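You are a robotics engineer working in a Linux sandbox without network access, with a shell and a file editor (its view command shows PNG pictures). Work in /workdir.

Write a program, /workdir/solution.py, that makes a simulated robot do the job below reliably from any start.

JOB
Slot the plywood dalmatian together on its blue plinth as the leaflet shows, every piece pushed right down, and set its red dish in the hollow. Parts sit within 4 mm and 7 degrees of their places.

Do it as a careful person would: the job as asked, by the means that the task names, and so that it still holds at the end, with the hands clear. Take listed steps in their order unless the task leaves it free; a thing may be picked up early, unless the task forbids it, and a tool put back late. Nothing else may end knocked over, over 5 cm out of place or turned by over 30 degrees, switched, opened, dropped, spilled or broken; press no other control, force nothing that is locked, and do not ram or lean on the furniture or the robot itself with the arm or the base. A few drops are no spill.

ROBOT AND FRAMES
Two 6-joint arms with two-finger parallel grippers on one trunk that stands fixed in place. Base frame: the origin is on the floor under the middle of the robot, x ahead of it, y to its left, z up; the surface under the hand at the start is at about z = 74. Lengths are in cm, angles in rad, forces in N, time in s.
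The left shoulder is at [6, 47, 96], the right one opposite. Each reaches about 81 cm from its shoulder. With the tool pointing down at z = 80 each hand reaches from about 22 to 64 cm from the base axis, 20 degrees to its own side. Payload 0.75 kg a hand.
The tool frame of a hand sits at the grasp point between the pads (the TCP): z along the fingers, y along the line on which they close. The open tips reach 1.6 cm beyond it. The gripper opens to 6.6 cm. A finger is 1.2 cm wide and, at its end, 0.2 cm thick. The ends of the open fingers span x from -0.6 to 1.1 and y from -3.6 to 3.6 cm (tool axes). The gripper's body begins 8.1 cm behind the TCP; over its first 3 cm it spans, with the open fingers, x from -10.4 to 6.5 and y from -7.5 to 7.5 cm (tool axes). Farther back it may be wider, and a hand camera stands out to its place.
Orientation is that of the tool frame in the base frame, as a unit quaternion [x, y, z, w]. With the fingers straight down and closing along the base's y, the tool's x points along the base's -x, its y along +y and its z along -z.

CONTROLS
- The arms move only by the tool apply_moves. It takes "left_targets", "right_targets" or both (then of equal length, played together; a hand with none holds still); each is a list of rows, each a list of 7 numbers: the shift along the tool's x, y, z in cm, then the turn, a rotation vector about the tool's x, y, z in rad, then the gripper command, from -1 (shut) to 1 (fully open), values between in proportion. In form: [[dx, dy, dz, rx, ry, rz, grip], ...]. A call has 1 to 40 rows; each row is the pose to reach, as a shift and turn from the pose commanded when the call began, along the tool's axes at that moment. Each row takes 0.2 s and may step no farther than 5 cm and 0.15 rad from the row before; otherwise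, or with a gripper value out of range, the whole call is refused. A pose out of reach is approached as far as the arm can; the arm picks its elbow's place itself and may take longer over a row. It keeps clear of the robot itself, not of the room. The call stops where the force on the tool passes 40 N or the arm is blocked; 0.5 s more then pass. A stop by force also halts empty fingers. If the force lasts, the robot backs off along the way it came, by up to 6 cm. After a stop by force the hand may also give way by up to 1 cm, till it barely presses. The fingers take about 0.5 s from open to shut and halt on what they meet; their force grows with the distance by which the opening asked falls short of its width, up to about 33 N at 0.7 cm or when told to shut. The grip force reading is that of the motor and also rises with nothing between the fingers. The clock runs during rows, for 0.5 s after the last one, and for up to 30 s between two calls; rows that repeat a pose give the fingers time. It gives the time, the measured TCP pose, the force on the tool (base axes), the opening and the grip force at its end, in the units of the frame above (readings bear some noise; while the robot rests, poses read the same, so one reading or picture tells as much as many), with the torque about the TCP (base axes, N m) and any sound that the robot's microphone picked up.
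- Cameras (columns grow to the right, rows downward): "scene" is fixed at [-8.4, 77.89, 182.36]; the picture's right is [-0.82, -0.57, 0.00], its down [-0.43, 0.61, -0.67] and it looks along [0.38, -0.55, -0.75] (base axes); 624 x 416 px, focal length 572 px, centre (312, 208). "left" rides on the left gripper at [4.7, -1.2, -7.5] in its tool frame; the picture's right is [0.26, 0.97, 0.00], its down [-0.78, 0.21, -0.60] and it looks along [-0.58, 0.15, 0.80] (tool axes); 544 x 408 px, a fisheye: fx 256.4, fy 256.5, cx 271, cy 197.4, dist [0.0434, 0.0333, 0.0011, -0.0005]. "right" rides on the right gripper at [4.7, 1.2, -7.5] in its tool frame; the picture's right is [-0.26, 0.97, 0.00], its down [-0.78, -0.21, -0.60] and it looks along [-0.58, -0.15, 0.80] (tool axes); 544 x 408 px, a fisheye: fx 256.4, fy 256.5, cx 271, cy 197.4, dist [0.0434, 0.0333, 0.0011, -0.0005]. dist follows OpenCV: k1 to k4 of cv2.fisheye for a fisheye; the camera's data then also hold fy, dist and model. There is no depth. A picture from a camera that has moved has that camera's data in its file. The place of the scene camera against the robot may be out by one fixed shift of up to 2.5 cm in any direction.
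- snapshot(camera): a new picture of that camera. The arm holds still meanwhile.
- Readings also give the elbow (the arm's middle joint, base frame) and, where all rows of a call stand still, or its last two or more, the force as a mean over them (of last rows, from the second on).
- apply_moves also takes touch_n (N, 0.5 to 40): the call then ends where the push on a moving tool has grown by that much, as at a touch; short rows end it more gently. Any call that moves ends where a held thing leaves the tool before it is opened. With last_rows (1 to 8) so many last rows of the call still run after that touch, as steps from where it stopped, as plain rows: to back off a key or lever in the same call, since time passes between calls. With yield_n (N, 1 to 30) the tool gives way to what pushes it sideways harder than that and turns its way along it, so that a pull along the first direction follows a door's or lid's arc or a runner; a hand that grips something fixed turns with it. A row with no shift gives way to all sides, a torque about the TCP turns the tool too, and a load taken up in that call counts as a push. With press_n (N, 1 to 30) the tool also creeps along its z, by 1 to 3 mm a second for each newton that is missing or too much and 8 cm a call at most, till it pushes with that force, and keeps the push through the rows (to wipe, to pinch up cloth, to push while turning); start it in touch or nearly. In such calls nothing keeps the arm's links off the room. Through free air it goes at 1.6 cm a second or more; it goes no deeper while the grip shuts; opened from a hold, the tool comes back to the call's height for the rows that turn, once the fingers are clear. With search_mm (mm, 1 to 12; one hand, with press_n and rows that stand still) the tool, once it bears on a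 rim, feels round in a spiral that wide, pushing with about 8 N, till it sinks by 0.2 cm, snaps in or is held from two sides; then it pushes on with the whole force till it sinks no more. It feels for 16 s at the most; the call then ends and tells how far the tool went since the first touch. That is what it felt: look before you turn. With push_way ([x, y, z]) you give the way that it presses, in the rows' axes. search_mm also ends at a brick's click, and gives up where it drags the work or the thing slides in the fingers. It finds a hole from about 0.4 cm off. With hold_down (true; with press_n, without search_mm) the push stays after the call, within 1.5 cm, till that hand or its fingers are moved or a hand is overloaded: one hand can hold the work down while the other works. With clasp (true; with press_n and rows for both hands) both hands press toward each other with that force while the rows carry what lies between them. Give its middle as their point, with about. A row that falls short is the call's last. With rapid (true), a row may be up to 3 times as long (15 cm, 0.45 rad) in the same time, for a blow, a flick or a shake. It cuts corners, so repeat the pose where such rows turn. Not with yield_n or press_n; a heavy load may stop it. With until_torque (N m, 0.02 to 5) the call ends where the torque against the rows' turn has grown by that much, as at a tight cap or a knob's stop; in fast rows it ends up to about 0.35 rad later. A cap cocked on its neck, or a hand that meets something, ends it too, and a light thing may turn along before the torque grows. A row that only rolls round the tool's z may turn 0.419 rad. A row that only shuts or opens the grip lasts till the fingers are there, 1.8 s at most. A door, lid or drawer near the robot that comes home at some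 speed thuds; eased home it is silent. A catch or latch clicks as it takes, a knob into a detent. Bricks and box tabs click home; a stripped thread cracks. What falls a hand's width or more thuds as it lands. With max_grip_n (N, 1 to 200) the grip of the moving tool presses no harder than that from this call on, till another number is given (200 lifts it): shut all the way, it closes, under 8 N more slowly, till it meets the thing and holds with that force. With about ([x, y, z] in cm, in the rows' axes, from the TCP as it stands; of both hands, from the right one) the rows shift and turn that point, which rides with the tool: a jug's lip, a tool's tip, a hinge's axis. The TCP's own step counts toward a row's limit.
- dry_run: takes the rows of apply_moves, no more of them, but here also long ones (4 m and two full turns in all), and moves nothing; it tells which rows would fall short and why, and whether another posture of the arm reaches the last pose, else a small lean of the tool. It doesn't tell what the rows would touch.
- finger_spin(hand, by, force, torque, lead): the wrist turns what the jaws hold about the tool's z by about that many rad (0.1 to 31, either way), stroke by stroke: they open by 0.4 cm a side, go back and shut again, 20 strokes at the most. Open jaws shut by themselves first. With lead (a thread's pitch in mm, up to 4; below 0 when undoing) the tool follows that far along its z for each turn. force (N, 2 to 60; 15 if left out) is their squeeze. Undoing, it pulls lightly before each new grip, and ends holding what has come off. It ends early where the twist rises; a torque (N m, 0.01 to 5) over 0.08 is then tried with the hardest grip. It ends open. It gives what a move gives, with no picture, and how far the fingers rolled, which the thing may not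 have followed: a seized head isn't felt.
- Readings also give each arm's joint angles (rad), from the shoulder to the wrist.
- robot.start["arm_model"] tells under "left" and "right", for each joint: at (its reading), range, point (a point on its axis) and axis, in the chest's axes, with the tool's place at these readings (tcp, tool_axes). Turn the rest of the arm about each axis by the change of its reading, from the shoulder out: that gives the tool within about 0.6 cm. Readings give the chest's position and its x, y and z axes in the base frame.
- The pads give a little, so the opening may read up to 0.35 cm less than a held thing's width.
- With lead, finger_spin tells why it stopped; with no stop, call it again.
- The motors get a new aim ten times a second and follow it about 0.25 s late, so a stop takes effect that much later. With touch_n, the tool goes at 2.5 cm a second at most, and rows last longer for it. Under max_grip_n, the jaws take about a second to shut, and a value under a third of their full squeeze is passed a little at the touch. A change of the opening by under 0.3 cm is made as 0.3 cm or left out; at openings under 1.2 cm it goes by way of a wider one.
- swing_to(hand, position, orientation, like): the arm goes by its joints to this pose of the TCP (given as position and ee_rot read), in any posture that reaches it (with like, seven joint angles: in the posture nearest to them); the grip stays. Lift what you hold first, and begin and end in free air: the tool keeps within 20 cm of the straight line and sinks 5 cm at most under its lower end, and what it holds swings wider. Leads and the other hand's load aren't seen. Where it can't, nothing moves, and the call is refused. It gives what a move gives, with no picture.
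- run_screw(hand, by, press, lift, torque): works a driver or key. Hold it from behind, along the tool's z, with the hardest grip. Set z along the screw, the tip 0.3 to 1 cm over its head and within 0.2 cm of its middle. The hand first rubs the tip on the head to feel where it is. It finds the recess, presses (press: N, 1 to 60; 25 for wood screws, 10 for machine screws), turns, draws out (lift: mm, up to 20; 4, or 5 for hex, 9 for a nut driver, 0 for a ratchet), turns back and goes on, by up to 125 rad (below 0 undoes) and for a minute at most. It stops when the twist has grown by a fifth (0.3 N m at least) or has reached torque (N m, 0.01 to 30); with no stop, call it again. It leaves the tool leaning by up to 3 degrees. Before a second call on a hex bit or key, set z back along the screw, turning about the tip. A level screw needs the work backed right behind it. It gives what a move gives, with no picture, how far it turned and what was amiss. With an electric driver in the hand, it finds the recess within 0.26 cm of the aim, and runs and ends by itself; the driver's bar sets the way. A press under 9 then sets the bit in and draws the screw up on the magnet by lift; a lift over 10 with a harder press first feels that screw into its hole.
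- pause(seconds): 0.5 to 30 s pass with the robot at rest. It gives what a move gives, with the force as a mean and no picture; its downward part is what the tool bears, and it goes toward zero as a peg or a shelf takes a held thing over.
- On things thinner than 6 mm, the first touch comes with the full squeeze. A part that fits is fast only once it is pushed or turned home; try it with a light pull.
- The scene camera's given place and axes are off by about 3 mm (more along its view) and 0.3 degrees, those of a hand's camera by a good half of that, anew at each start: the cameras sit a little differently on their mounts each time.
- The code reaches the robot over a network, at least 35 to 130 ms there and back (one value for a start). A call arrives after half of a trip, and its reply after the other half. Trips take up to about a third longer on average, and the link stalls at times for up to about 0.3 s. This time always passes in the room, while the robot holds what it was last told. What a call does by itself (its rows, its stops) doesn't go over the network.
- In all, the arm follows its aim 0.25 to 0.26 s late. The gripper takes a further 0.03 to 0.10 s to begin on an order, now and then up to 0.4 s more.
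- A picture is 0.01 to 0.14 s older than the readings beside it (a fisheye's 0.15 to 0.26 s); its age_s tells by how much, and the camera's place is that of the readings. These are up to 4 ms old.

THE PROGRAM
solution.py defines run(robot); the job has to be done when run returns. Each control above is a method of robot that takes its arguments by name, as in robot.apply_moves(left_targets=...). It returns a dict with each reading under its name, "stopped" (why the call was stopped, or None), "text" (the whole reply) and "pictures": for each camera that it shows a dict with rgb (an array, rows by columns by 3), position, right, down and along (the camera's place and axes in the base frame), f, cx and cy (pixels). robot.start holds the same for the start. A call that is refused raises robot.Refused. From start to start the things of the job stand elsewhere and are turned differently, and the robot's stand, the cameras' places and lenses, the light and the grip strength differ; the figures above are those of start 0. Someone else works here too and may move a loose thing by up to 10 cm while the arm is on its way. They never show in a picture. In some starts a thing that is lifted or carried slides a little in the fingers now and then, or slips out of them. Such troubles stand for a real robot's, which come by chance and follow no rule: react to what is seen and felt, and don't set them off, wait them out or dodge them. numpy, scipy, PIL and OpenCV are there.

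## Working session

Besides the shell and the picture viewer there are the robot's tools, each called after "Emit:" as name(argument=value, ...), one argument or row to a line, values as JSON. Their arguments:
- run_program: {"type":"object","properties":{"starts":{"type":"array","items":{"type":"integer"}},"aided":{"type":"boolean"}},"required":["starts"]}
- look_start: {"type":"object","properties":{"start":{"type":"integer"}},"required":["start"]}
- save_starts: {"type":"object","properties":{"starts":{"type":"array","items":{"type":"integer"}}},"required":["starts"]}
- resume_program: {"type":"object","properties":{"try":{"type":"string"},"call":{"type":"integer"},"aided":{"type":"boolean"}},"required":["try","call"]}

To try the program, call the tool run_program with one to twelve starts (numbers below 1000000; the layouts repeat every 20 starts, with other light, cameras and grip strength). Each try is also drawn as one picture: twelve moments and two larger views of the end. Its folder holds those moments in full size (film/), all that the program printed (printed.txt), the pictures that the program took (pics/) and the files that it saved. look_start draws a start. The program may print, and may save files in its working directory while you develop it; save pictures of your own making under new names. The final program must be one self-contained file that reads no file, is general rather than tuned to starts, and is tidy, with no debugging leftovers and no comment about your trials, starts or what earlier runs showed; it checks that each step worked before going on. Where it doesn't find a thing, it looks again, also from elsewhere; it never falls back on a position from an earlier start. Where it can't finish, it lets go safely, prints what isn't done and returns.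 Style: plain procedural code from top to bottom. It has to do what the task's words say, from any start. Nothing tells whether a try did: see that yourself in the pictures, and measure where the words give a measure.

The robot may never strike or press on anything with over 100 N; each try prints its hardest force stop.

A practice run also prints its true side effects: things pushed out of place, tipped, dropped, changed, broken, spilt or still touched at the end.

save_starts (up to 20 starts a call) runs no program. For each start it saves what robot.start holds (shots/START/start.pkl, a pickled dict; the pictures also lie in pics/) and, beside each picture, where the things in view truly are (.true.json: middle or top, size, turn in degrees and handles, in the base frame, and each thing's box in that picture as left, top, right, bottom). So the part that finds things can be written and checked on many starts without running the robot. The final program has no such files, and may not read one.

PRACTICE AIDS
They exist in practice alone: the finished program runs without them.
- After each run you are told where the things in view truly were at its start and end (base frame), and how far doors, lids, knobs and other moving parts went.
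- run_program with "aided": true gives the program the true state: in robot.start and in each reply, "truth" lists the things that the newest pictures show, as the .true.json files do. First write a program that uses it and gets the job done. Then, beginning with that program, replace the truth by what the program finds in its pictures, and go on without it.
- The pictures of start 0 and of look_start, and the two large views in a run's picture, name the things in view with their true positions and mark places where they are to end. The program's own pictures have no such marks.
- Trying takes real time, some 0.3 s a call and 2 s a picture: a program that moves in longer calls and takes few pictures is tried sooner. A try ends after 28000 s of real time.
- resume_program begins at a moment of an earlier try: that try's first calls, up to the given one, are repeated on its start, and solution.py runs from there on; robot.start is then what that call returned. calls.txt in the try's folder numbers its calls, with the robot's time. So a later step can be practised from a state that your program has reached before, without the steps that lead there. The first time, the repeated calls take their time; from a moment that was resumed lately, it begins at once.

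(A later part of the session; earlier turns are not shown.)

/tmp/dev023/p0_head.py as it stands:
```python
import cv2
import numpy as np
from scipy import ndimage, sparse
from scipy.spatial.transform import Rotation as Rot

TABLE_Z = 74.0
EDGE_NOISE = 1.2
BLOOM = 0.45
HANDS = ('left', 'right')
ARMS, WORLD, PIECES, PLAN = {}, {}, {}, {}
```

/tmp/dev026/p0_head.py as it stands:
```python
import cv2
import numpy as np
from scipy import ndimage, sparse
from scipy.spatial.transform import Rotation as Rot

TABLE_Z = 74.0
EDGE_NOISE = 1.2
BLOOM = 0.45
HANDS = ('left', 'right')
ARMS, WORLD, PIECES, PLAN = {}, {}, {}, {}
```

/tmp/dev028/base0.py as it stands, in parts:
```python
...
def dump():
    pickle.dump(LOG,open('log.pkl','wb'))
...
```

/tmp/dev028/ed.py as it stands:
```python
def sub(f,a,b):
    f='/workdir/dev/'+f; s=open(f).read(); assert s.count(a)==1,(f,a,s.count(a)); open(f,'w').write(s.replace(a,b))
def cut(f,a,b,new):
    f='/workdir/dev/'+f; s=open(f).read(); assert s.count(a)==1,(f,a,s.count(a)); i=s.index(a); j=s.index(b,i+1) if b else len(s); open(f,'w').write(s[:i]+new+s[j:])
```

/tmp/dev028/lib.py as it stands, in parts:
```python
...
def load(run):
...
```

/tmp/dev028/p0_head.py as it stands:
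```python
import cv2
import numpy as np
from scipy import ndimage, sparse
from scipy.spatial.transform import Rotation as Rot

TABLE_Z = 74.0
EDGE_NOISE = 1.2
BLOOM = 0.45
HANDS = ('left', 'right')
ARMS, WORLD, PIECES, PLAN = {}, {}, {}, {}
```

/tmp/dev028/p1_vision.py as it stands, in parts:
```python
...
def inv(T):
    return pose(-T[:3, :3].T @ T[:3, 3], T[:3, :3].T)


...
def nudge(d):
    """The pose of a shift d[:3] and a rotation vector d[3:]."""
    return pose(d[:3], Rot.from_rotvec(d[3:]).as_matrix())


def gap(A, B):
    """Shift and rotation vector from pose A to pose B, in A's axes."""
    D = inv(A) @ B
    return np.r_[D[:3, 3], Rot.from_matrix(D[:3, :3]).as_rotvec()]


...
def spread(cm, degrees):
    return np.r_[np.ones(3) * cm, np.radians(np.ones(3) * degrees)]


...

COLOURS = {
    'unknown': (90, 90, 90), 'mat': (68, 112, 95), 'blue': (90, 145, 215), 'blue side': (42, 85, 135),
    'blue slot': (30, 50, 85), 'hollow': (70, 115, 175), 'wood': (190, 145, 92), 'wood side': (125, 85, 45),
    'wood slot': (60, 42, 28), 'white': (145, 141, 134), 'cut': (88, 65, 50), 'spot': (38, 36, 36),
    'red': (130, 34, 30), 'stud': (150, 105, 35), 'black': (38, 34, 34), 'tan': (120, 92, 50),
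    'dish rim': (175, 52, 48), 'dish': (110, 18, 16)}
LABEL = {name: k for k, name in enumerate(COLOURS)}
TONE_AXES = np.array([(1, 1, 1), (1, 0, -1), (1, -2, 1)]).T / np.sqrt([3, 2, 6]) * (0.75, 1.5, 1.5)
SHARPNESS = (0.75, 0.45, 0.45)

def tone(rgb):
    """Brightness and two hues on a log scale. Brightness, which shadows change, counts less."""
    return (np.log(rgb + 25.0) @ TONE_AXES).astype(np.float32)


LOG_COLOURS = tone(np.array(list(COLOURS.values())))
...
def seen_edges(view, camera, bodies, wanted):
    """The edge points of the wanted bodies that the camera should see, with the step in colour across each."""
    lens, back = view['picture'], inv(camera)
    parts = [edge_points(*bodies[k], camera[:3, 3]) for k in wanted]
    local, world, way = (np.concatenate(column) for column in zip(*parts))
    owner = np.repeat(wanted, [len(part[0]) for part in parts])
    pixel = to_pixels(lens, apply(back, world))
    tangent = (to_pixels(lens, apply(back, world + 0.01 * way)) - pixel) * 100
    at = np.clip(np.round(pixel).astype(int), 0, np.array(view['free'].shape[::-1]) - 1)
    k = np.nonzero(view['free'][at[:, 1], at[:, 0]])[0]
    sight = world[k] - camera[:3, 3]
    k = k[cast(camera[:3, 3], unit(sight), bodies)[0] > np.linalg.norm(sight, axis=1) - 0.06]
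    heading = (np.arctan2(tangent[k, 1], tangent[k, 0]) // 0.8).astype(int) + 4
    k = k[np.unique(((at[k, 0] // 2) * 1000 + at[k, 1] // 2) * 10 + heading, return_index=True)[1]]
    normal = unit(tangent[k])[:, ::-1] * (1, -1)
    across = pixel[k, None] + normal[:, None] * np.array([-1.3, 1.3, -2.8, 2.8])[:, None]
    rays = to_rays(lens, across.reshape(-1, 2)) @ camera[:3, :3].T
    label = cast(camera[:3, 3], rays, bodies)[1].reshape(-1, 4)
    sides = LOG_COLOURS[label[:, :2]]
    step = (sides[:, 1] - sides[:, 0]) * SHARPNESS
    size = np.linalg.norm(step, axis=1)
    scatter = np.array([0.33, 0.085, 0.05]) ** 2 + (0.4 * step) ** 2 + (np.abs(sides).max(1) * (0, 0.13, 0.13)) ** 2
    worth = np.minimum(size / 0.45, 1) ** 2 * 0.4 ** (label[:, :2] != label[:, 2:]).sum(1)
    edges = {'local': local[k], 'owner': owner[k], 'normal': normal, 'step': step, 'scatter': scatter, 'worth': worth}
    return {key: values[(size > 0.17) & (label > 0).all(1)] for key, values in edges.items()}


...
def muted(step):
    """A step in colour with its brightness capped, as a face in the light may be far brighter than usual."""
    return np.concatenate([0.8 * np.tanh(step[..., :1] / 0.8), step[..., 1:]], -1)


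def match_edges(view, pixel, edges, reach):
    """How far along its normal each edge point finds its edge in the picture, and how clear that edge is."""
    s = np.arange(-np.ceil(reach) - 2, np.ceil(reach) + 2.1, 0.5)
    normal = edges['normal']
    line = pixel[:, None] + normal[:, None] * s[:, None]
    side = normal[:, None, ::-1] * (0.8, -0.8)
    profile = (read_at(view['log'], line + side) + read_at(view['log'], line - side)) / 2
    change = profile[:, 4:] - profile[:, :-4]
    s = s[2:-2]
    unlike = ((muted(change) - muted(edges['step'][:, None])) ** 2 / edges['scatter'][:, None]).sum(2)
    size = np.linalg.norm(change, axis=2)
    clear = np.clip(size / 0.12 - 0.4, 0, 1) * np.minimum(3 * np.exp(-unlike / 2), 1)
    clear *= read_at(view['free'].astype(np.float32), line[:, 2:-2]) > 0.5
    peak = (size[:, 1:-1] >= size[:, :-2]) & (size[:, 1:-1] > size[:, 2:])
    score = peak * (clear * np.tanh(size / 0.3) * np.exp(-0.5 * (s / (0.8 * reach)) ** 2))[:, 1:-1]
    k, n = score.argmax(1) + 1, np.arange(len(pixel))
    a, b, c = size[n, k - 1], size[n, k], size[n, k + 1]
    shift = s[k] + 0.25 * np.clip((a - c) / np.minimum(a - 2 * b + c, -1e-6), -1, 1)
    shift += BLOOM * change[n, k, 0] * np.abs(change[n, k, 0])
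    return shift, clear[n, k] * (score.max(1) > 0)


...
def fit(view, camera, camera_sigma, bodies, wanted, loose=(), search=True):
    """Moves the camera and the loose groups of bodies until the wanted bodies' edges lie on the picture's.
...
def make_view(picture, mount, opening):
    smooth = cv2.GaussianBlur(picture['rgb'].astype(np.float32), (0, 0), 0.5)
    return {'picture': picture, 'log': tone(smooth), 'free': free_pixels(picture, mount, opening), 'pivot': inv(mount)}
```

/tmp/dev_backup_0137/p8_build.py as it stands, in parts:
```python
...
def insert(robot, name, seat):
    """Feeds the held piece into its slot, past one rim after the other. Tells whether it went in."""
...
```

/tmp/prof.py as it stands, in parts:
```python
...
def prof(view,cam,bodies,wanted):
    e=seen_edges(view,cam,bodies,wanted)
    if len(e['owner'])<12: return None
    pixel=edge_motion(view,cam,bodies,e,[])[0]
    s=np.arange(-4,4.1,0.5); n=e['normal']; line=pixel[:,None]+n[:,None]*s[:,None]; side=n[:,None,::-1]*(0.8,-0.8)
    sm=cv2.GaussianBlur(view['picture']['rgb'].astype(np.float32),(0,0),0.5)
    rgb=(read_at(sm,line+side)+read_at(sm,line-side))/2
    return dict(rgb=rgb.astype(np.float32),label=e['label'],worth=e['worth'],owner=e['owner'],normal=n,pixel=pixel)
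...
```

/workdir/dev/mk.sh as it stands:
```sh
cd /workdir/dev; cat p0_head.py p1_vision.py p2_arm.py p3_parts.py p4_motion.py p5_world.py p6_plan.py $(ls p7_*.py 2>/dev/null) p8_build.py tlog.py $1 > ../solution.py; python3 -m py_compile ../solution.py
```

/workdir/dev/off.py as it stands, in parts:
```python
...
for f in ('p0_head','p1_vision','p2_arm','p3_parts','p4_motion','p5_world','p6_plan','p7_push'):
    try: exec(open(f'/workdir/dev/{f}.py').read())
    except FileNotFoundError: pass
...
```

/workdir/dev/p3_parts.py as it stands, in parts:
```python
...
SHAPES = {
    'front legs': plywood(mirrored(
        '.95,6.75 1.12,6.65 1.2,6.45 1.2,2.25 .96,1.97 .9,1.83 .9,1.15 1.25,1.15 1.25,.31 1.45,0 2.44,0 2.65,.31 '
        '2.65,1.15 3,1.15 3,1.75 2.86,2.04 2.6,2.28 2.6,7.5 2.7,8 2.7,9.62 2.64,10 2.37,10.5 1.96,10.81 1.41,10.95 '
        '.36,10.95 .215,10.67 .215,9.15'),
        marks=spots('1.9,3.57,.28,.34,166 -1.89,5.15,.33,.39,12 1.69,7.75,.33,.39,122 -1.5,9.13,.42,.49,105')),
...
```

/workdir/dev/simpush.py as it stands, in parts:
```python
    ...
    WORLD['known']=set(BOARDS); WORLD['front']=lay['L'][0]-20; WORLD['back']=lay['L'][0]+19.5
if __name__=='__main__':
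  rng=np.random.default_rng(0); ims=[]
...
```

```bash
cd /workdir; cat > /tmp/pb.py <<'EOF'
import pickle,numpy as np
src=''.join(open(f'/workdir/dev/{f}').read() for f in ['p0_head.py','p1_vision.py'])
exec(src)
np.set_printoptions(precision=2,suppress=True,linewidth=200)
P=[p for p in pickle.load(open('/tmp/prof.pkl','rb')) if p['true'] and p['false']]
RUNS=sorted({p['run'] for p in P})
def pack(key):
    rgb=np.concatenate([p[key]['rgb'] for p in P]); lab=np.concatenate([p[key]['label'] for p in P]); w=np.concatenate([p[key]['worth'] for p in P])
    item=np.concatenate([np.full(len(p[key]['worth']),k) for k,p in enumerate(P)])
    return dict(T=tone(rgb),rgb=rgb,lab=lab,w=w,item=item)
D={k:pack(k) for k in ('true','false')}
s=np.arange(-3,3.1,0.5)
def base(d,change):
    sides=LOG_COLOURS[d['lab'][:,:2]]; step=(sides[:,1]-sides[:,0])*SHARPNESS
    scatter=np.array([0.33,0.085,0.05])**2+(0.4*step)**2+(np.abs(sides).max(1)*(0,0.13,0.13))**2
    return ((muted(change)-muted(step[:,None]))**2/scatter[:,None]).sum(2)
def hits(d,fn,bloom=BLOOM,tol=1.1):
    change=d['T'][:,4:]-d['T'][:,:-4]
    unlike=fn(d,change); size=np.linalg.norm(change,axis=2)
    clear=np.clip(size/0.12-0.4,0,1)*np.minimum(3*np.exp(-unlike/2),1)
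    peak=(size[:,1:-1]>=size[:,:-2])&(size[:,1:-1]>size[:,2:])
    score=peak*(clear*np.tanh(size/0.3)*np.exp(-0.5*(s/1.2)**2))[:,1:-1]*(np.abs(s[1:-1])<=1.5)
    k,n=score.argmax(1)+1,np.arange(len(size))
    a,b,c=size[n,k-1],size[n,k],size[n,k+1]
    shift=s[k]+0.25*np.clip((a-c)/np.minimum(a-2*b+c,-1e-6),-1,1)
    shift=shift+(bloom(change[n,k,0]) if callable(bloom) else bloom*change[n,k,0]*np.abs(change[n,k,0]))
    cl=clear[n,k]*(score.max(1)>0)
    return (cl>0.3)&(np.abs(shift)<tol),shift,cl,change[n,k]
def shares(d,fn,**kw):
    h=hits(d,fn,**kw)[0]
    return np.bincount(d['item'],h*d['w'])/np.bincount(d['item'],d['w'])
is118=np.array([p['run']=='028_start118' for p in P])
def report(name,fn,**kw):
    t,f=shares(D['true'],fn,**kw),shares(D['false'],fn,**kw)
    print(name.ljust(26),'true',np.percentile(t[~is118],[2,10,50]),'118',np.percentile(t[is118],[0,25,50]),'false',np.percentile(f,[50,90,98]),'false118',np.round(np.median(f[is118]),2),flush=True)
if __name__=='__main__':
    print(len(P),len(RUNS),len(D['true']['w']))
    report('base',base)
    report('no colour',lambda d,c:0*c[...,0])
    report('no bloom',base,bloom=0)
    report('bloom .25',base,bloom=0.25)
    report('no colour,no bloom',lambda d,c:0*c[...,0],bloom=0)
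    d=D['true']; h,shift,cl,ch=hits(d,base); h0,sh0,cl0,ch0=hits(d,lambda d,c:0*c[...,0],bloom=0)
    names=list(COLOURS); m118=is118[d['item']]
    flip=d['lab'][:,0]>d['lab'][:,1]; pair=np.where(flip,d['lab'][:,1]*100+d['lab'][:,0],d['lab'][:,0]*100+d['lab'][:,1]); sg=np.where(flip,-1,1)
    for p in np.unique(pair):
        m=(pair==p)
        if d['w'][m].sum()<0.008*d['w'].sum(): continue
        step=(LOG_COLOURS[p%100]-LOG_COLOURS[p//100])*SHARPNESS
        o=f"{names[p//100]:>9}>{names[p%100]:9} {step}"
        for mm in (m&~m118,m&m118):
            g=mm&h0&(d['w']>0.3*d['w'][m].max())
            if g.sum()>10: o+=f" | w{d['w'][mm].sum()/d['w'][m118 if (mm&m118).any() else ~m118].sum():.2f} hit {np.average(h[mm],weights=d['w'][mm]):.2f}/{np.average(h0[mm],weights=d['w'][mm]):.2f} {np.median(ch0[g]*sg[g,None],0)} off {np.median((sh0*sg)[g]):+.2f}"
        print(o)
EOF
python3 /tmp/pb.py
```

```text
485 36 360105
base                       true [0.48 0.72 0.89] 118 [0.11 0.19 0.68] false [0.05 0.12 0.32] false118 0.05
no colour                  true [0.57 0.77 0.94] 118 [0.35 0.37 0.96] false [0.15 0.25 0.36] false118 0.12
no bloom                   true [0.48 0.72 0.87] 118 [0.11 0.17 0.69] false [0.06 0.13 0.3 ] false118 0.05
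bloom .25                  true [0.48 0.72 0.88] 118 [0.11 0.18 0.69] false [0.06 0.12 0.31] false118 0.04
no colour,no bloom         true [0.56 0.77 0.93] 118 [0.28 0.35 0.96] false [0.15 0.26 0.37] false118 0.12
      mat>blue      [ 0.36 -0.23  0.13] | w0.07 hit 0.96/0.97 [ 0.41 -0.18  0.1 ] off -0.13 | w0.08 hit 0.71/0.96 [ 0.67 -0.1   0.1 ] off -0.21
      mat>blue side [-0.08 -0.29  0.11] | w0.01 hit 0.71/0.75 [ 0.1  -0.2   0.06] off +0.09 | w0.00 hit 0.91/0.92 [ 0.28 -0.13  0.07] off +0.40
      mat>wood      [0.33 0.41 0.11] | w0.03 hit 0.91/0.93 [0.44 0.36 0.1 ] off -0.11 | w0.01 hit 0.99/1.00 [0.47 0.4  0.1 ] off -0.11
      mat>white     [0.35 0.15 0.14] | w0.03 hit 0.91/0.94 [0.18 0.13 0.12] off -0.07 | w0.02 hit 0.86/0.96 [0.27 0.15 0.11] off -0.10
      mat>cut       [-0.23  0.32  0.16] | w0.04 hit 0.92/0.94 [-0.27  0.29  0.12] off +0.15 | w0.03 hit 0.94/0.97 [-0.12  0.31  0.12] off +0.02
     blue>blue side [-0.45 -0.06 -0.02] | w0.02 hit 0.97/0.98 [-0.57 -0.05 -0.03] off +0.25 | w0.01 hit 1.00/0.98 [-0.45  0.02 -0.02] off +0.20
     blue>blue slot [-0.76  0.02  0.03] | w0.02 hit 0.75/0.82 [-0.43 -0.05  0.01] off -0.02 | w0.04 hit 0.47/0.69 [-0.51 -0.1   0.01] off +0.08
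     blue>white     [-0.01  0.38  0.01] | w0.06 hit 0.94/0.94 [-0.12  0.28  0.02] off +0.07 | w0.08 hit 0.95/0.97 [-0.28  0.24  0.02] off +0.13
     blue>cut       [-0.59  0.55  0.03] | w0.05 hit 0.92/0.91 [-0.6   0.39  0.04] off +0.37 | w0.08 hit 0.98/0.98 [-0.81  0.36  0.04] off +0.42
     blue>dish rim  [-0.46  0.83  0.26] | w0.01 hit 0.68/0.68 [-0.2   0.71  0.26] off +0.39 | w0.03 hit 0.12/0.16 [0.05 0.73 0.23] off +0.07
     blue>dish      [-0.97  0.92  0.31] | w0.01 hit 0.90/0.94 [-0.67  0.59  0.28] off +0.35 | w0.02 hit 0.56/0.97 [-0.77  0.5   0.26] off +0.14
     wood>white     [ 0.02 -0.26  0.03] | w0.01 hit 0.80/0.88 [-0.18 -0.18  0.02] off +0.04 | w0.01 hit 0.66/0.94 [-0.29 -0.1   0.04] off +0.19
     wood>cut       [-0.56 -0.09  0.05] | w0.06 hit 0.72/0.91 [-0.65  0.05  0.02] off +0.22 | w0.05 hit 0.73/0.99 [-0.69  0.08  0.04] off +0.33
    white>cut       [-0.58  0.16  0.02] | w0.27 hit 0.91/0.95 [-0.4   0.19  0.01] off +0.18 | w0.29 hit 0.91/0.98 [-0.48  0.16  0.02] off +0.20
    white>spot      [-0.96 -0.02  0.01] | w0.15 hit 0.95/0.94 [-0.87 -0.01  0.  ] off +0.37 | w0.14 hit 0.98/0.99 [-0.94 -0.04  0.01] off +0.26
      cut>spot      [-0.38 -0.18 -0.  ] | w0.01 hit 0.80/0.86 [-0.46 -0.16 -0.  ] off +0.29 | w0.01 hit 0.86/0.92 [-0.15 -0.14 -0.01] off -0.05
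      cut>red       [-0.14  0.3   0.23] | w0.01 hit 0.75/0.85 [0.01 0.21 0.19] off -0.06
 dish rim>dish      [-0.5   0.09  0.05] | w0.04 hit 0.77/0.82 [-0.55  0.08  0.06] off +0.06 | w0.08 hit 0.23/0.26 [-0.79  0.14  0.13] off +0.16
```

```bash
cd /workdir; python3 - <<'EOF'
import pickle,cv2,numpy as np
B=pickle.load(open('/tmp/bench.pkl','rb'))
ims=[b['pic']['rgb'] for b in B if b['run']=='028_start118'][::4][:4]
cv2.imwrite('/tmp/x.png',cv2.cvtColor(np.vstack([np.hstack(ims[:2]),np.hstack(ims[2:4])]),cv2.COLOR_RGB2BGR))
EOF
```

```text
(no output)
```

View /tmp/x.png

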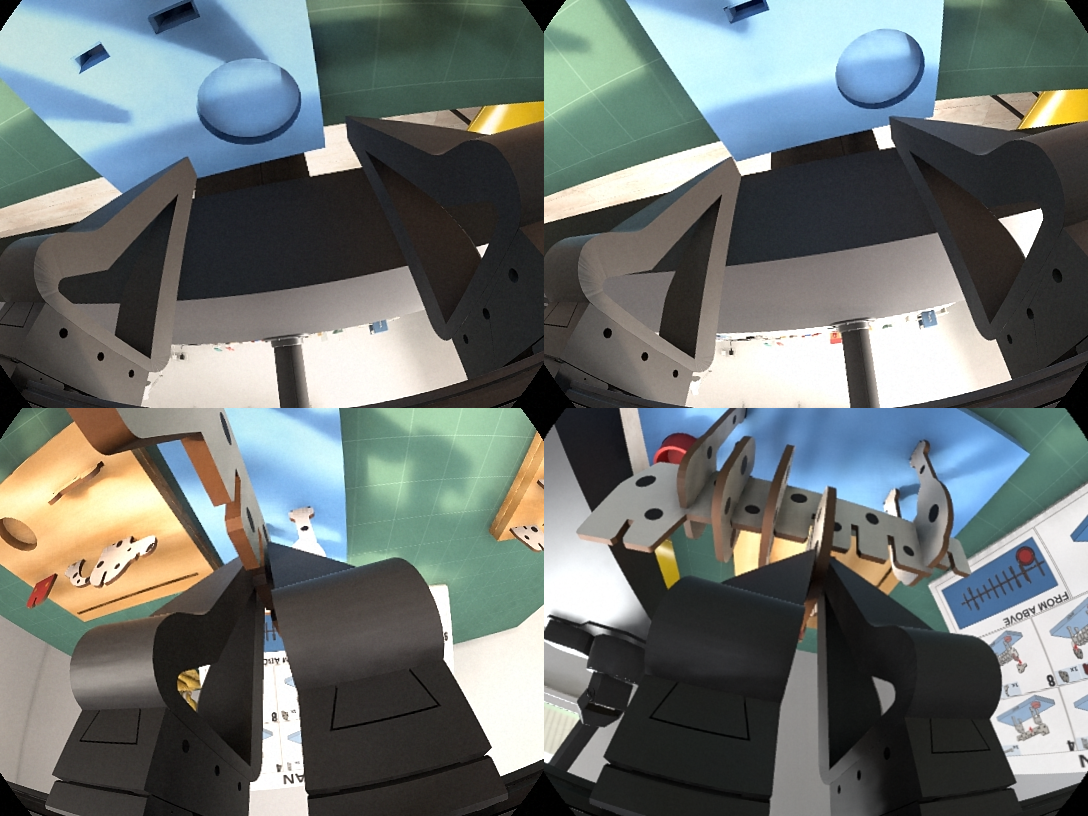

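```bash
cd /workdir; cat > /tmp/pb2.py <<'EOF'
exec(open('/tmp/pb.py').read().split("if __name__")[0])
d=D['true']; h0,sh0,cl0,ch0=hits(d,lambda d,c:0*c[...,0],bloom=0)
good=np.array([p['share'] for p in P])[d['item']]>0.6
clean=(d['lab'][:,0]==d['lab'][:,2])&(d['lab'][:,1]==d['lab'][:,3])
m=h0&good&clean; names=list(COLOURS); n=len(names)
flip=d['lab'][:,0]>d['lab'][:,1]; pair=np.where(flip,d['lab'][:,1]*100+d['lab'][:,0],d['lab'][:,0]*100+d['lab'][:,1]); sg=np.where(flip,-1,1)
rows=[];rhs=[];W=[]
for p in np.unique(pair[m]):
    g=m&(pair==p)
    if g.sum()<60: continue
    c=ch0[g]*sg[g,None]; med=np.median(c,0); q=np.percentile(c,[5,95],axis=0)
    r=np.zeros(n); r[p%100]=1; r[p//100]=-1; rows.append(r); rhs.append(med); W.append(g.sum()**0.25)
    print(f"{names[p//100]:>9}>{names[p%100]:9} n{g.sum():6d} model {(LOG_COLOURS[p%100]-LOG_COLOURS[p//100])*SHARPNESS} med {med} lo {q[0]} hi {q[1]}")
A=np.array(rows)*np.array(W)[:,None]; b=np.array(rhs)*np.array(W)[:,None]
S=np.array([ (A@LOG_COLOURS[:,k])@b[:,k]/((A@LOG_COLOURS[:,k])**2).sum() for k in range(3)]); print('sharp',S)
C=np.linalg.solve(A.T@A+2*np.eye(n),A.T@(b/S)+2*LOG_COLOURS)
rgb=np.exp(C@np.linalg.inv(TONE_AXES))-25
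for k,nm in enumerate(names): print(nm,COLOURS[nm],np.round(rgb[k]))
pickle.dump((S,C),open('/tmp/col.pkl','wb'))
EOF
python3 /tmp/pb2.py
```

```text
      mat>blue      n 19684 model [ 0.36 -0.23  0.13] med [ 0.41 -0.18  0.1 ] lo [ 0.27 -0.22  0.07] hi [ 0.67 -0.1   0.13]
      mat>blue side n  4134 model [-0.08 -0.29  0.11] med [ 0.09 -0.21  0.06] lo [-0.26 -0.27  0.03] hi [ 0.41 -0.11  0.09]
      mat>wood      n  8238 model [0.33 0.41 0.11] med [0.44 0.36 0.1 ] lo [0.26 0.25 0.07] hi [0.67 0.43 0.12]
      mat>wood side n   973 model [-0.09  0.49  0.1 ] med [0.34 0.3  0.06] lo [-0.04  0.19  0.03] hi [0.67 0.38 0.09]
      mat>white     n  9151 model [0.35 0.15 0.14] med [0.17 0.13 0.12] lo [-0.25  0.03  0.07] hi [0.6  0.22 0.14]
      mat>cut       n 10823 model [-0.23  0.32  0.16] med [-0.26  0.3   0.12] lo [-0.77  0.15  0.06] hi [0.19 0.4  0.15]
      mat>red       n   564 model [-0.36  0.62  0.39] med [-0.41  0.59  0.35] lo [-0.84  0.42  0.25] hi [-0.01  0.71  0.42]
      mat>black     n   125 model [-0.63  0.15  0.16] med [-0.74  0.08  0.09] lo [-0.95 -0.05  0.02] hi [-0.41  0.28  0.11]
      mat>tan       n   256 model [-0.06  0.44  0.08] med [-0.07  0.28  0.08] lo [-0.35  0.21  0.04] hi [0.35 0.34 0.1 ]
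      mat>dish rim  n   249 model [-0.1   0.6   0.39] med [0.12 0.55 0.36] lo [-0.14  0.25  0.28] hi [0.39 0.66 0.41]
     blue>blue side n  5960 model [-0.45 -0.06 -0.02] med [-0.56 -0.06 -0.03] lo [-1.02 -0.21 -0.06] hi [-0.27  0.09  0.01]
     blue>blue slot n  4269 model [-0.76  0.02  0.03] med [-0.51 -0.09  0.  ] lo [-1.07 -0.25 -0.02] hi [-0.2   0.08  0.03]
     blue>hollow    n  1957 model [-0.18 -0.    0.  ] med [-0.61 -0.07  0.  ] lo [-1.1  -0.37 -0.02] hi [-0.09  0.64  0.27]
     blue>wood      n    70 model [-0.03  0.64 -0.03] med [-0.04  0.6  -0.02] lo [-0.46  0.32 -0.04] hi [0.07 0.74 0.02]
     blue>wood side n  1779 model [-0.46  0.71 -0.03] med [-0.87  0.52  0.01] lo [-1.12  0.26 -0.04] hi [-0.46  0.65  0.05]
     blue>white     n 24068 model [-0.01  0.38  0.01] med [-0.13  0.28  0.02] lo [-0.54  0.16 -0.  ] hi [0.37 0.36 0.04]
     blue>cut       n 13328 model [-0.59  0.55  0.03] med [-0.63  0.42  0.04] lo [-0.99  0.17  0.01] hi [-0.27  0.58  0.07]
     blue>red       n  1333 model [-0.73  0.85  0.26] med [-0.76  0.76  0.32] lo [-1.08  0.6   0.22] hi [-0.41  0.89  0.4 ]
     blue>dish rim  n  2654 model [-0.46  0.83  0.26] med [-0.2   0.72  0.26] lo [-0.38  0.58  0.2 ] hi [-0.01  0.82  0.31]
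     blue>dish      n  3179 model [-0.97  0.92  0.31] med [-0.7   0.59  0.28] lo [-1.01  0.42  0.18] hi [-0.34  0.73  0.35]
blue side>wood      n   417 model [ 0.42  0.71 -0.  ] med [ 1.07  0.36 -0.04] lo [ 0.6  -0.07 -0.09] hi [ 1.61  0.56 -0.  ]
blue side>cut       n    79 model [-0.14  0.61  0.05] med [0.27 0.42 0.04] lo [-0.26  0.23 -0.  ] hi [0.71 0.49 0.07]
blue slot>white     n   149 model [ 0.74  0.36 -0.03] med [ 0.25  0.04 -0.  ] lo [ 0.09 -0.04 -0.02] hi [0.7  0.3  0.02]
blue slot>cut       n   154 model [ 0.17  0.53 -0.01] med [-0.37  0.25  0.01] lo [-0.81  0.09 -0.01] hi [0.78 0.41 0.05]
     wood>wood side n  1225 model [-0.43  0.07 -0.  ] med [-0.53  0.07 -0.03] lo [-1.03 -0.   -0.07] hi [-0.18  0.19 -0.01]
     wood>white     n  8530 model [ 0.02 -0.26  0.03] med [-0.2  -0.19  0.02] lo [-0.6  -0.33 -0.  ] hi [0.76 0.02 0.05]
     wood>cut       n 14971 model [-0.56 -0.09  0.05] med [-0.65  0.05  0.03] lo [-1.27 -0.08 -0.01] hi [-0.2   0.28  0.05]
     wood>spot      n   283 model [-0.94 -0.28  0.05] med [-0.64 -0.01  0.01] lo [-1.39 -0.12 -0.02] hi [-0.24  0.13  0.05]
     wood>red       n   326 model [-0.7   0.2   0.29] med [-0.64  0.33  0.21] lo [-1.01  0.19  0.08] hi [-0.37  0.48  0.31]
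     wood>black     n   314 model [-0.96 -0.26  0.06] med [-1.25  0.05  0.  ] lo [-1.69 -0.07 -0.03] hi [-0.37  0.22  0.03]
     wood>tan       n   385 model [-0.39  0.02 -0.03] med [-0.54  0.11 -0.02] lo [-0.83 -0.1  -0.08] hi [1.01 0.32 0.02]
     wood>dish rim  n   718 model [-0.43  0.19  0.29] med [-0.42  0.25  0.28] lo [-0.74  0.15  0.19] hi [0.17 0.37 0.33]
wood side>white     n   884 model [ 0.44 -0.33  0.03] med [ 0.45 -0.25  0.04] lo [-0.03 -0.37  0.  ] hi [ 0.86 -0.    0.07]
wood side>cut       n   641 model [-0.13 -0.17  0.05] med [-0.12 -0.02  0.04] lo [-0.67 -0.15  0.01] hi [0.37 0.19 0.08]
    white>cut       n 70429 model [-0.58  0.16  0.02] med [-0.38  0.2   0.01] lo [-1.1   0.02 -0.01] hi [0.15 0.31 0.04]
    white>spot      n 38754 model [-0.96 -0.02  0.01] med [-0.92 -0.01  0.  ] lo [-1.29 -0.08 -0.02] hi [-0.47  0.11  0.03]
    white>red       n  1563 model [-0.71  0.46  0.25] med [-0.58  0.36  0.2 ] lo [-0.92  0.18  0.09] hi [-0.2   0.6   0.31]
    white>black     n   187 model [-0.98 -0.    0.02] med [-0.41 -0.01  0.  ] lo [-0.91 -0.04 -0.02] hi [-0.17  0.16  0.02]
    white>tan       n   531 model [-0.41  0.28 -0.06] med [-0.15  0.14 -0.03] lo [-0.51  0.08 -0.05] hi [ 0.17  0.24 -0.  ]
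    white>dish rim  n   217 model [-0.45  0.45  0.25] med [-0.26  0.38  0.23] lo [-0.67  0.04  0.07] hi [0.11 0.54 0.3 ]
    white>dish      n  1675 model [-0.95  0.54  0.31] med [-0.69  0.46  0.27] lo [-1.17  0.24  0.19] hi [-0.32  0.69  0.37]
      cut>spot      n  2792 model [-0.38 -0.18 -0.  ] med [-0.6  -0.15 -0.  ] lo [-1.06 -0.25 -0.03] hi [0.41 0.   0.03]
      cut>red       n  2429 model [-0.14  0.3   0.23] med [0.01 0.21 0.19] lo [-0.43 -0.01  0.08] hi [0.58 0.35 0.27]
      cut>black     n  1000 model [-0.4  -0.16  0.01] med [-0.68 -0.05 -0.01] lo [-1.08 -0.21 -0.03] hi [0.06 0.09 0.02]
      cut>tan       n  1959 model [ 0.17  0.12 -0.08] med [ 0.11 -0.   -0.04] lo [-0.44 -0.12 -0.07] hi [ 0.66  0.22 -0.01]
      cut>dish rim  n    86 model [0.13 0.29 0.24] med [0.54 0.13 0.18] lo [-0.08 -0.13  0.07] hi [0.86 0.4  0.26]
      cut>dish      n   629 model [-0.38  0.37  0.29] med [-0.03  0.2   0.21] lo [-0.47 -0.02  0.12] hi [0.39 0.42 0.28]
      red>stud      n  1329 model [ 0.32  0.02 -0.38] med [ 0.27 -0.16 -0.35] lo [ 0.01 -0.27 -0.41] hi [ 0.46  0.04 -0.24]
 dish rim>dish      n  7762 model [-0.5   0.09  0.05] med [-0.55  0.07  0.06] lo [-0.92 -0.08 -0.02] hi [-0.18  0.41  0.17]
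sharp [0.68 0.34 0.39]
unknown (90, 90, 90) [90. 90. 90.]
mat (68, 112, 95) [ 64. 105.  93.]
blue (90, 145, 215) [102. 162. 227.]
blue side (42, 85, 135) [ 39.  79. 117.]
blue slot (30, 50, 85) [ 49.  84. 127.]
hollow (70, 115, 175) [ 34.  71. 118.]
wood (190, 145, 92) [210. 167. 121.]
wood side (125, 85, 45) [109.  78.  44.]
wood slot (60, 42, 28) [60. 42. 28.]
white (145, 141, 134) [125. 121. 118.]
cut (88, 65, 50) [96. 64. 45.]
spot (38, 36, 36) [29. 27. 26.]
red (130, 34, 30) [151.  34.  27.]
stud (150, 105, 35) [126. 104.  43.]
black (38, 34, 34) [35. 26. 19.]
tan (120, 92, 50) [113.  87.  54.]
dish rim (175, 52, 48) [250.  74.  66.]
dish (110, 18, 16) [140.  27.  26.]
```

```bash
cd /workdir; cat > /tmp/pb3.py <<'EOF'
exec(open('/tmp/pb.py').read().split("if __name__")[0])
NEW=dict(COLOURS); NEW.update({'mat':(66,107,93),'blue':(100,158,225),'blue side':(42,82,122),'blue slot':(42,72,110),'hollow':(78,125,185),'wood':(208,165,117),'wood side':(112,80,45),'white':(128,124,120),'cut':(95,64,46),'spot':(31,29,28),'red':(148,34,28),'stud':(130,104,42),'black':(35,29,25),'tan':(114,88,53),'dish rim':(235,70,63),'dish':(135,25,24)})
LC=tone(np.array(list(NEW.values())))
def mk(LC=LC,S=(0.68,0.35,0.39),floor=(0.33,0.085,0.05),rel=0.4,sd=0.13,beta=0,tail=0):
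    def fn(d,change):
        sides=LC[d['lab'][:,:2]]; step=(sides[:,1]-sides[:,0])*S
        scatter=np.array(floor)**2+(np.array(rel)*step)**2+(np.abs(sides).max(1)*(0,sd,sd))**2
        r=muted(change)-muted(step[:,None])
        sc=scatter[:,None]+((change[...,:1]-step[:,None,:1])*(0,beta,beta/3))**2
        return (r**2/sc).sum(2)
    return fn
# the far side of a thin edge: same place, opposite sense
D['flip']=dict(D['true'],lab=D['true']['lab'][:,[1,0,3,2]])
def rep(name,fn):
    report(name,fn); h=hits(D['flip'],fn)[0]; t=hits(D['true'],fn)[0]; w=D['true']['w']
    print('    mean true',np.average(t,weights=w).round(3),'118',np.average(t[is118[D['true']['item']]],weights=w[is118[D['true']['item']]]).round(3),'flipped',np.average(h,weights=w).round(3))
if __name__=='__main__':
    rep('base',base)
    rep('new colours',mk())
    rep('beta .3',mk(beta=0.3))
    rep('old+beta .3',mk(LOG_COLOURS,SHARPNESS,beta=0.3))
    rep('beta .2',mk(beta=0.2))
    rep('floor .11',mk(floor=(0.33,0.11,0.05)))
    rep('floor .11 beta .2',mk(floor=(0.33,0.11,0.05),beta=0.2))
    rep('rel .25/.45',mk(rel=(0.25,0.45,0.45),beta=0.2))
    rep('sd .18',mk(sd=0.18))
EOF
python3 /tmp/pb3.py
```

```text
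base                       true [0.48 0.72 0.89] 118 [0.11 0.19 0.68] false [0.05 0.12 0.32] false118 0.05
    mean true 0.882 118 0.8 flipped 0.027
new colours                true [0.51 0.73 0.9 ] 118 [0.18 0.22 0.82] false [0.06 0.13 0.32] false118 0.06
    mean true 0.893 118 0.831 flipped 0.032
beta .3                    true [0.55 0.75 0.92] 118 [0.24 0.28 0.93] false [0.08 0.17 0.33] false118 0.08
    mean true 0.909 118 0.859 flipped 0.072
old+beta .3                true [0.54 0.75 0.91] 118 [0.24 0.28 0.89] false [0.08 0.17 0.33] false118 0.06
    mean true 0.905 118 0.848 flipped 0.085
beta .2                    true [0.55 0.75 0.91] 118 [0.24 0.27 0.9 ] false [0.08 0.16 0.32] false118 0.08
    mean true 0.904 118 0.853 flipped 0.048
floor .11                  true [0.53 0.74 0.9 ] 118 [0.21 0.25 0.87] false [0.07 0.15 0.32] false118 0.07
    mean true 0.901 118 0.845 flipped 0.037
floor .11 beta .2          true [0.55 0.75 0.92] 118 [0.24 0.27 0.91] false [0.08 0.17 0.32] false118 0.08
    mean true 0.908 118 0.857 flipped 0.055
rel .25/.45                true [0.54 0.75 0.91] 118 [0.24 0.27 0.9 ] false [0.07 0.15 0.32] false118 0.07
    mean true 0.903 118 0.851 flipped 0.029
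sd .18                     true [0.53 0.75 0.91] 118 [0.22 0.26 0.88] false [0.07 0.15 0.32] false118 0.07
    mean true 0.901 118 0.848 flipped 0.039
```

```bash
cd /workdir; python3 - <<'EOF'
import sys; sys.path.insert(0,'/workdir/dev')
from ed import *
cut('p1_vision.py','''COLOURS = {''','''LABEL = {''','''COLOURS = {
    'unknown': (90, 90, 90), 'mat': (66, 107, 93), 'blue': (100, 158, 225), 'blue side': (42, 82, 122),
    'blue slot': (42, 72, 110), 'hollow': (78, 125, 185), 'wood': (208, 165, 117), 'wood side': (112, 80, 45),
    'white': (128, 124, 120), 'cut': (95, 64, 46), 'spot': (31, 29, 28), 'red': (148, 34, 28), 'stud': (130, 104, 42),
    'black': (35, 29, 25), 'tan': (114, 88, 53), 'dish rim': (235, 70, 63), 'dish': (135, 25, 24)}
''')
sub('p1_vision.py','SHARPNESS = (0.75, 0.45, 0.45)','SHARPNESS = (0.68, 0.35, 0.39)')
sub('p1_vision.py','''    scatter = np.array([0.33, 0.085, 0.05]) ** 2 + (0.4 * step) ** 2 + (np.abs(sides).max(1) * (0, 0.13, 0.13)) ** 2
    worth = np.minimum(size / 0.45, 1) ** 2''','''    scatter = np.square([0.33, 0.085, 0.05]) + (step * (0.25, 0.45, 0.45)) ** 2
    scatter += (np.abs(sides).max(1) * (0, 0.13, 0.13)) ** 2
    worth = np.minimum(size / 0.36, 1) ** 2''')
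sub('p1_vision.py','(size > 0.17)','(size > 0.14)')
sub('p1_vision.py','''    unlike = ((muted(change) - muted(edges['step'][:, None])) ** 2 / edges['scatter'][:, None]).sum(2)
''','''    glare = (change - edges['step'][:, None])[..., :1] * (0, 0.2, 0.07)
    unlike = ((muted(change) - muted(edges['step'][:, None])) ** 2 / (edges['scatter'][:, None] + glare ** 2)).sum(2)
''')
EOF
cat > /tmp/fb.py <<'EOF'
import pickle,sys,glob,numpy as np,os
from multiprocessing import Pool
D=sys.argv[1]
src=''.join(open(f'{D}/{f}').read() for f in ['p0_head.py','p1_vision.py','p2_arm.py','p3_parts.py'])
exec(src); cv2.setNumThreads(1)
B=pickle.load(open('/tmp/bench.pkl','rb'))
def one(k):
    it=B[k]; f=it['f']; WORLD.update(front=it['ends'][0],back=it['ends'][1])
    view=make_view(it['pic'],f['mount'],f['opening']); b=[(SHAPES[n],T) for n,T in f['bodies']]
    r=fit(view,f['out'],f['sigma'],b,f['wanted'],f['loose'],False)
    rng=np.random.default_rng(k); s=spread(0.45,1.4); d=rng.standard_normal(6)*s*0.7
    q=fit(view,f['out']@view['pivot']@nudge(d)@inv(view['pivot']),s,b,f['wanted'],f['loose'],True)
    e=gap(r['camera']@view['pivot'],q['camera']@view['pivot'])
    return it['run'],r['hits'].sum()/max(r['count'].sum(),1),q['hits'].sum()/max(q['count'].sum(),1),np.linalg.norm(e[:3]),r['count'].sum(),gap(f['out']@view['pivot'],r['camera']@view['pivot'])
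R=Pool(2).map(one,range(len(B))); pickle.dump(R,open(sys.argv[2],'wb'))
np.set_printoptions(precision=2,suppress=True)
a=np.array([r[1:5] for r in R]); m=np.array([r[0]=='028_start118' for r in R]); g=a[:,0]>0.6
print('share',np.percentile(a[~m,0],[2,10,50]),'118',np.sort(a[m,0]),'count',np.median(a[:,3]))
print('perturbed: err',np.percentile(a[g,2],[50,90,97]),'lost',np.mean(a[g,1]<a[g,0]-0.15), 'moved',np.percentile([np.linalg.norm(r[5][:3]) for r in R],[50,90]))
EOF
export OMP_NUM_THREADS=1; time python3 /tmp/fb.py /tmp/dev028 /tmp/fa.pkl; python3 /tmp/fb.py /workdir/dev /tmp/fb.pkl
```

```text
share [0.48 0.71 0.89] 118 [0.1  0.16 0.17 0.18 0.18 0.52 0.55 0.81 0.86 0.9  0.92 0.92 0.93 0.93] count 434.2872702759203
perturbed: err [0.02 0.14 0.33] lost 0.0 moved [0.01 0.06]
share [0.53 0.75 0.91] 118 [0.24 0.26 0.27 0.28 0.28 0.71 0.85 0.93 0.94 0.95 0.96 0.96 0.96 0.98] count 443.21894659967273
perturbed: err [0.02 0.15 0.37] lost 0.0 moved [0.02 0.06]
real	1m50.704s
user	3m16.873s
sys	0m4.271s
```

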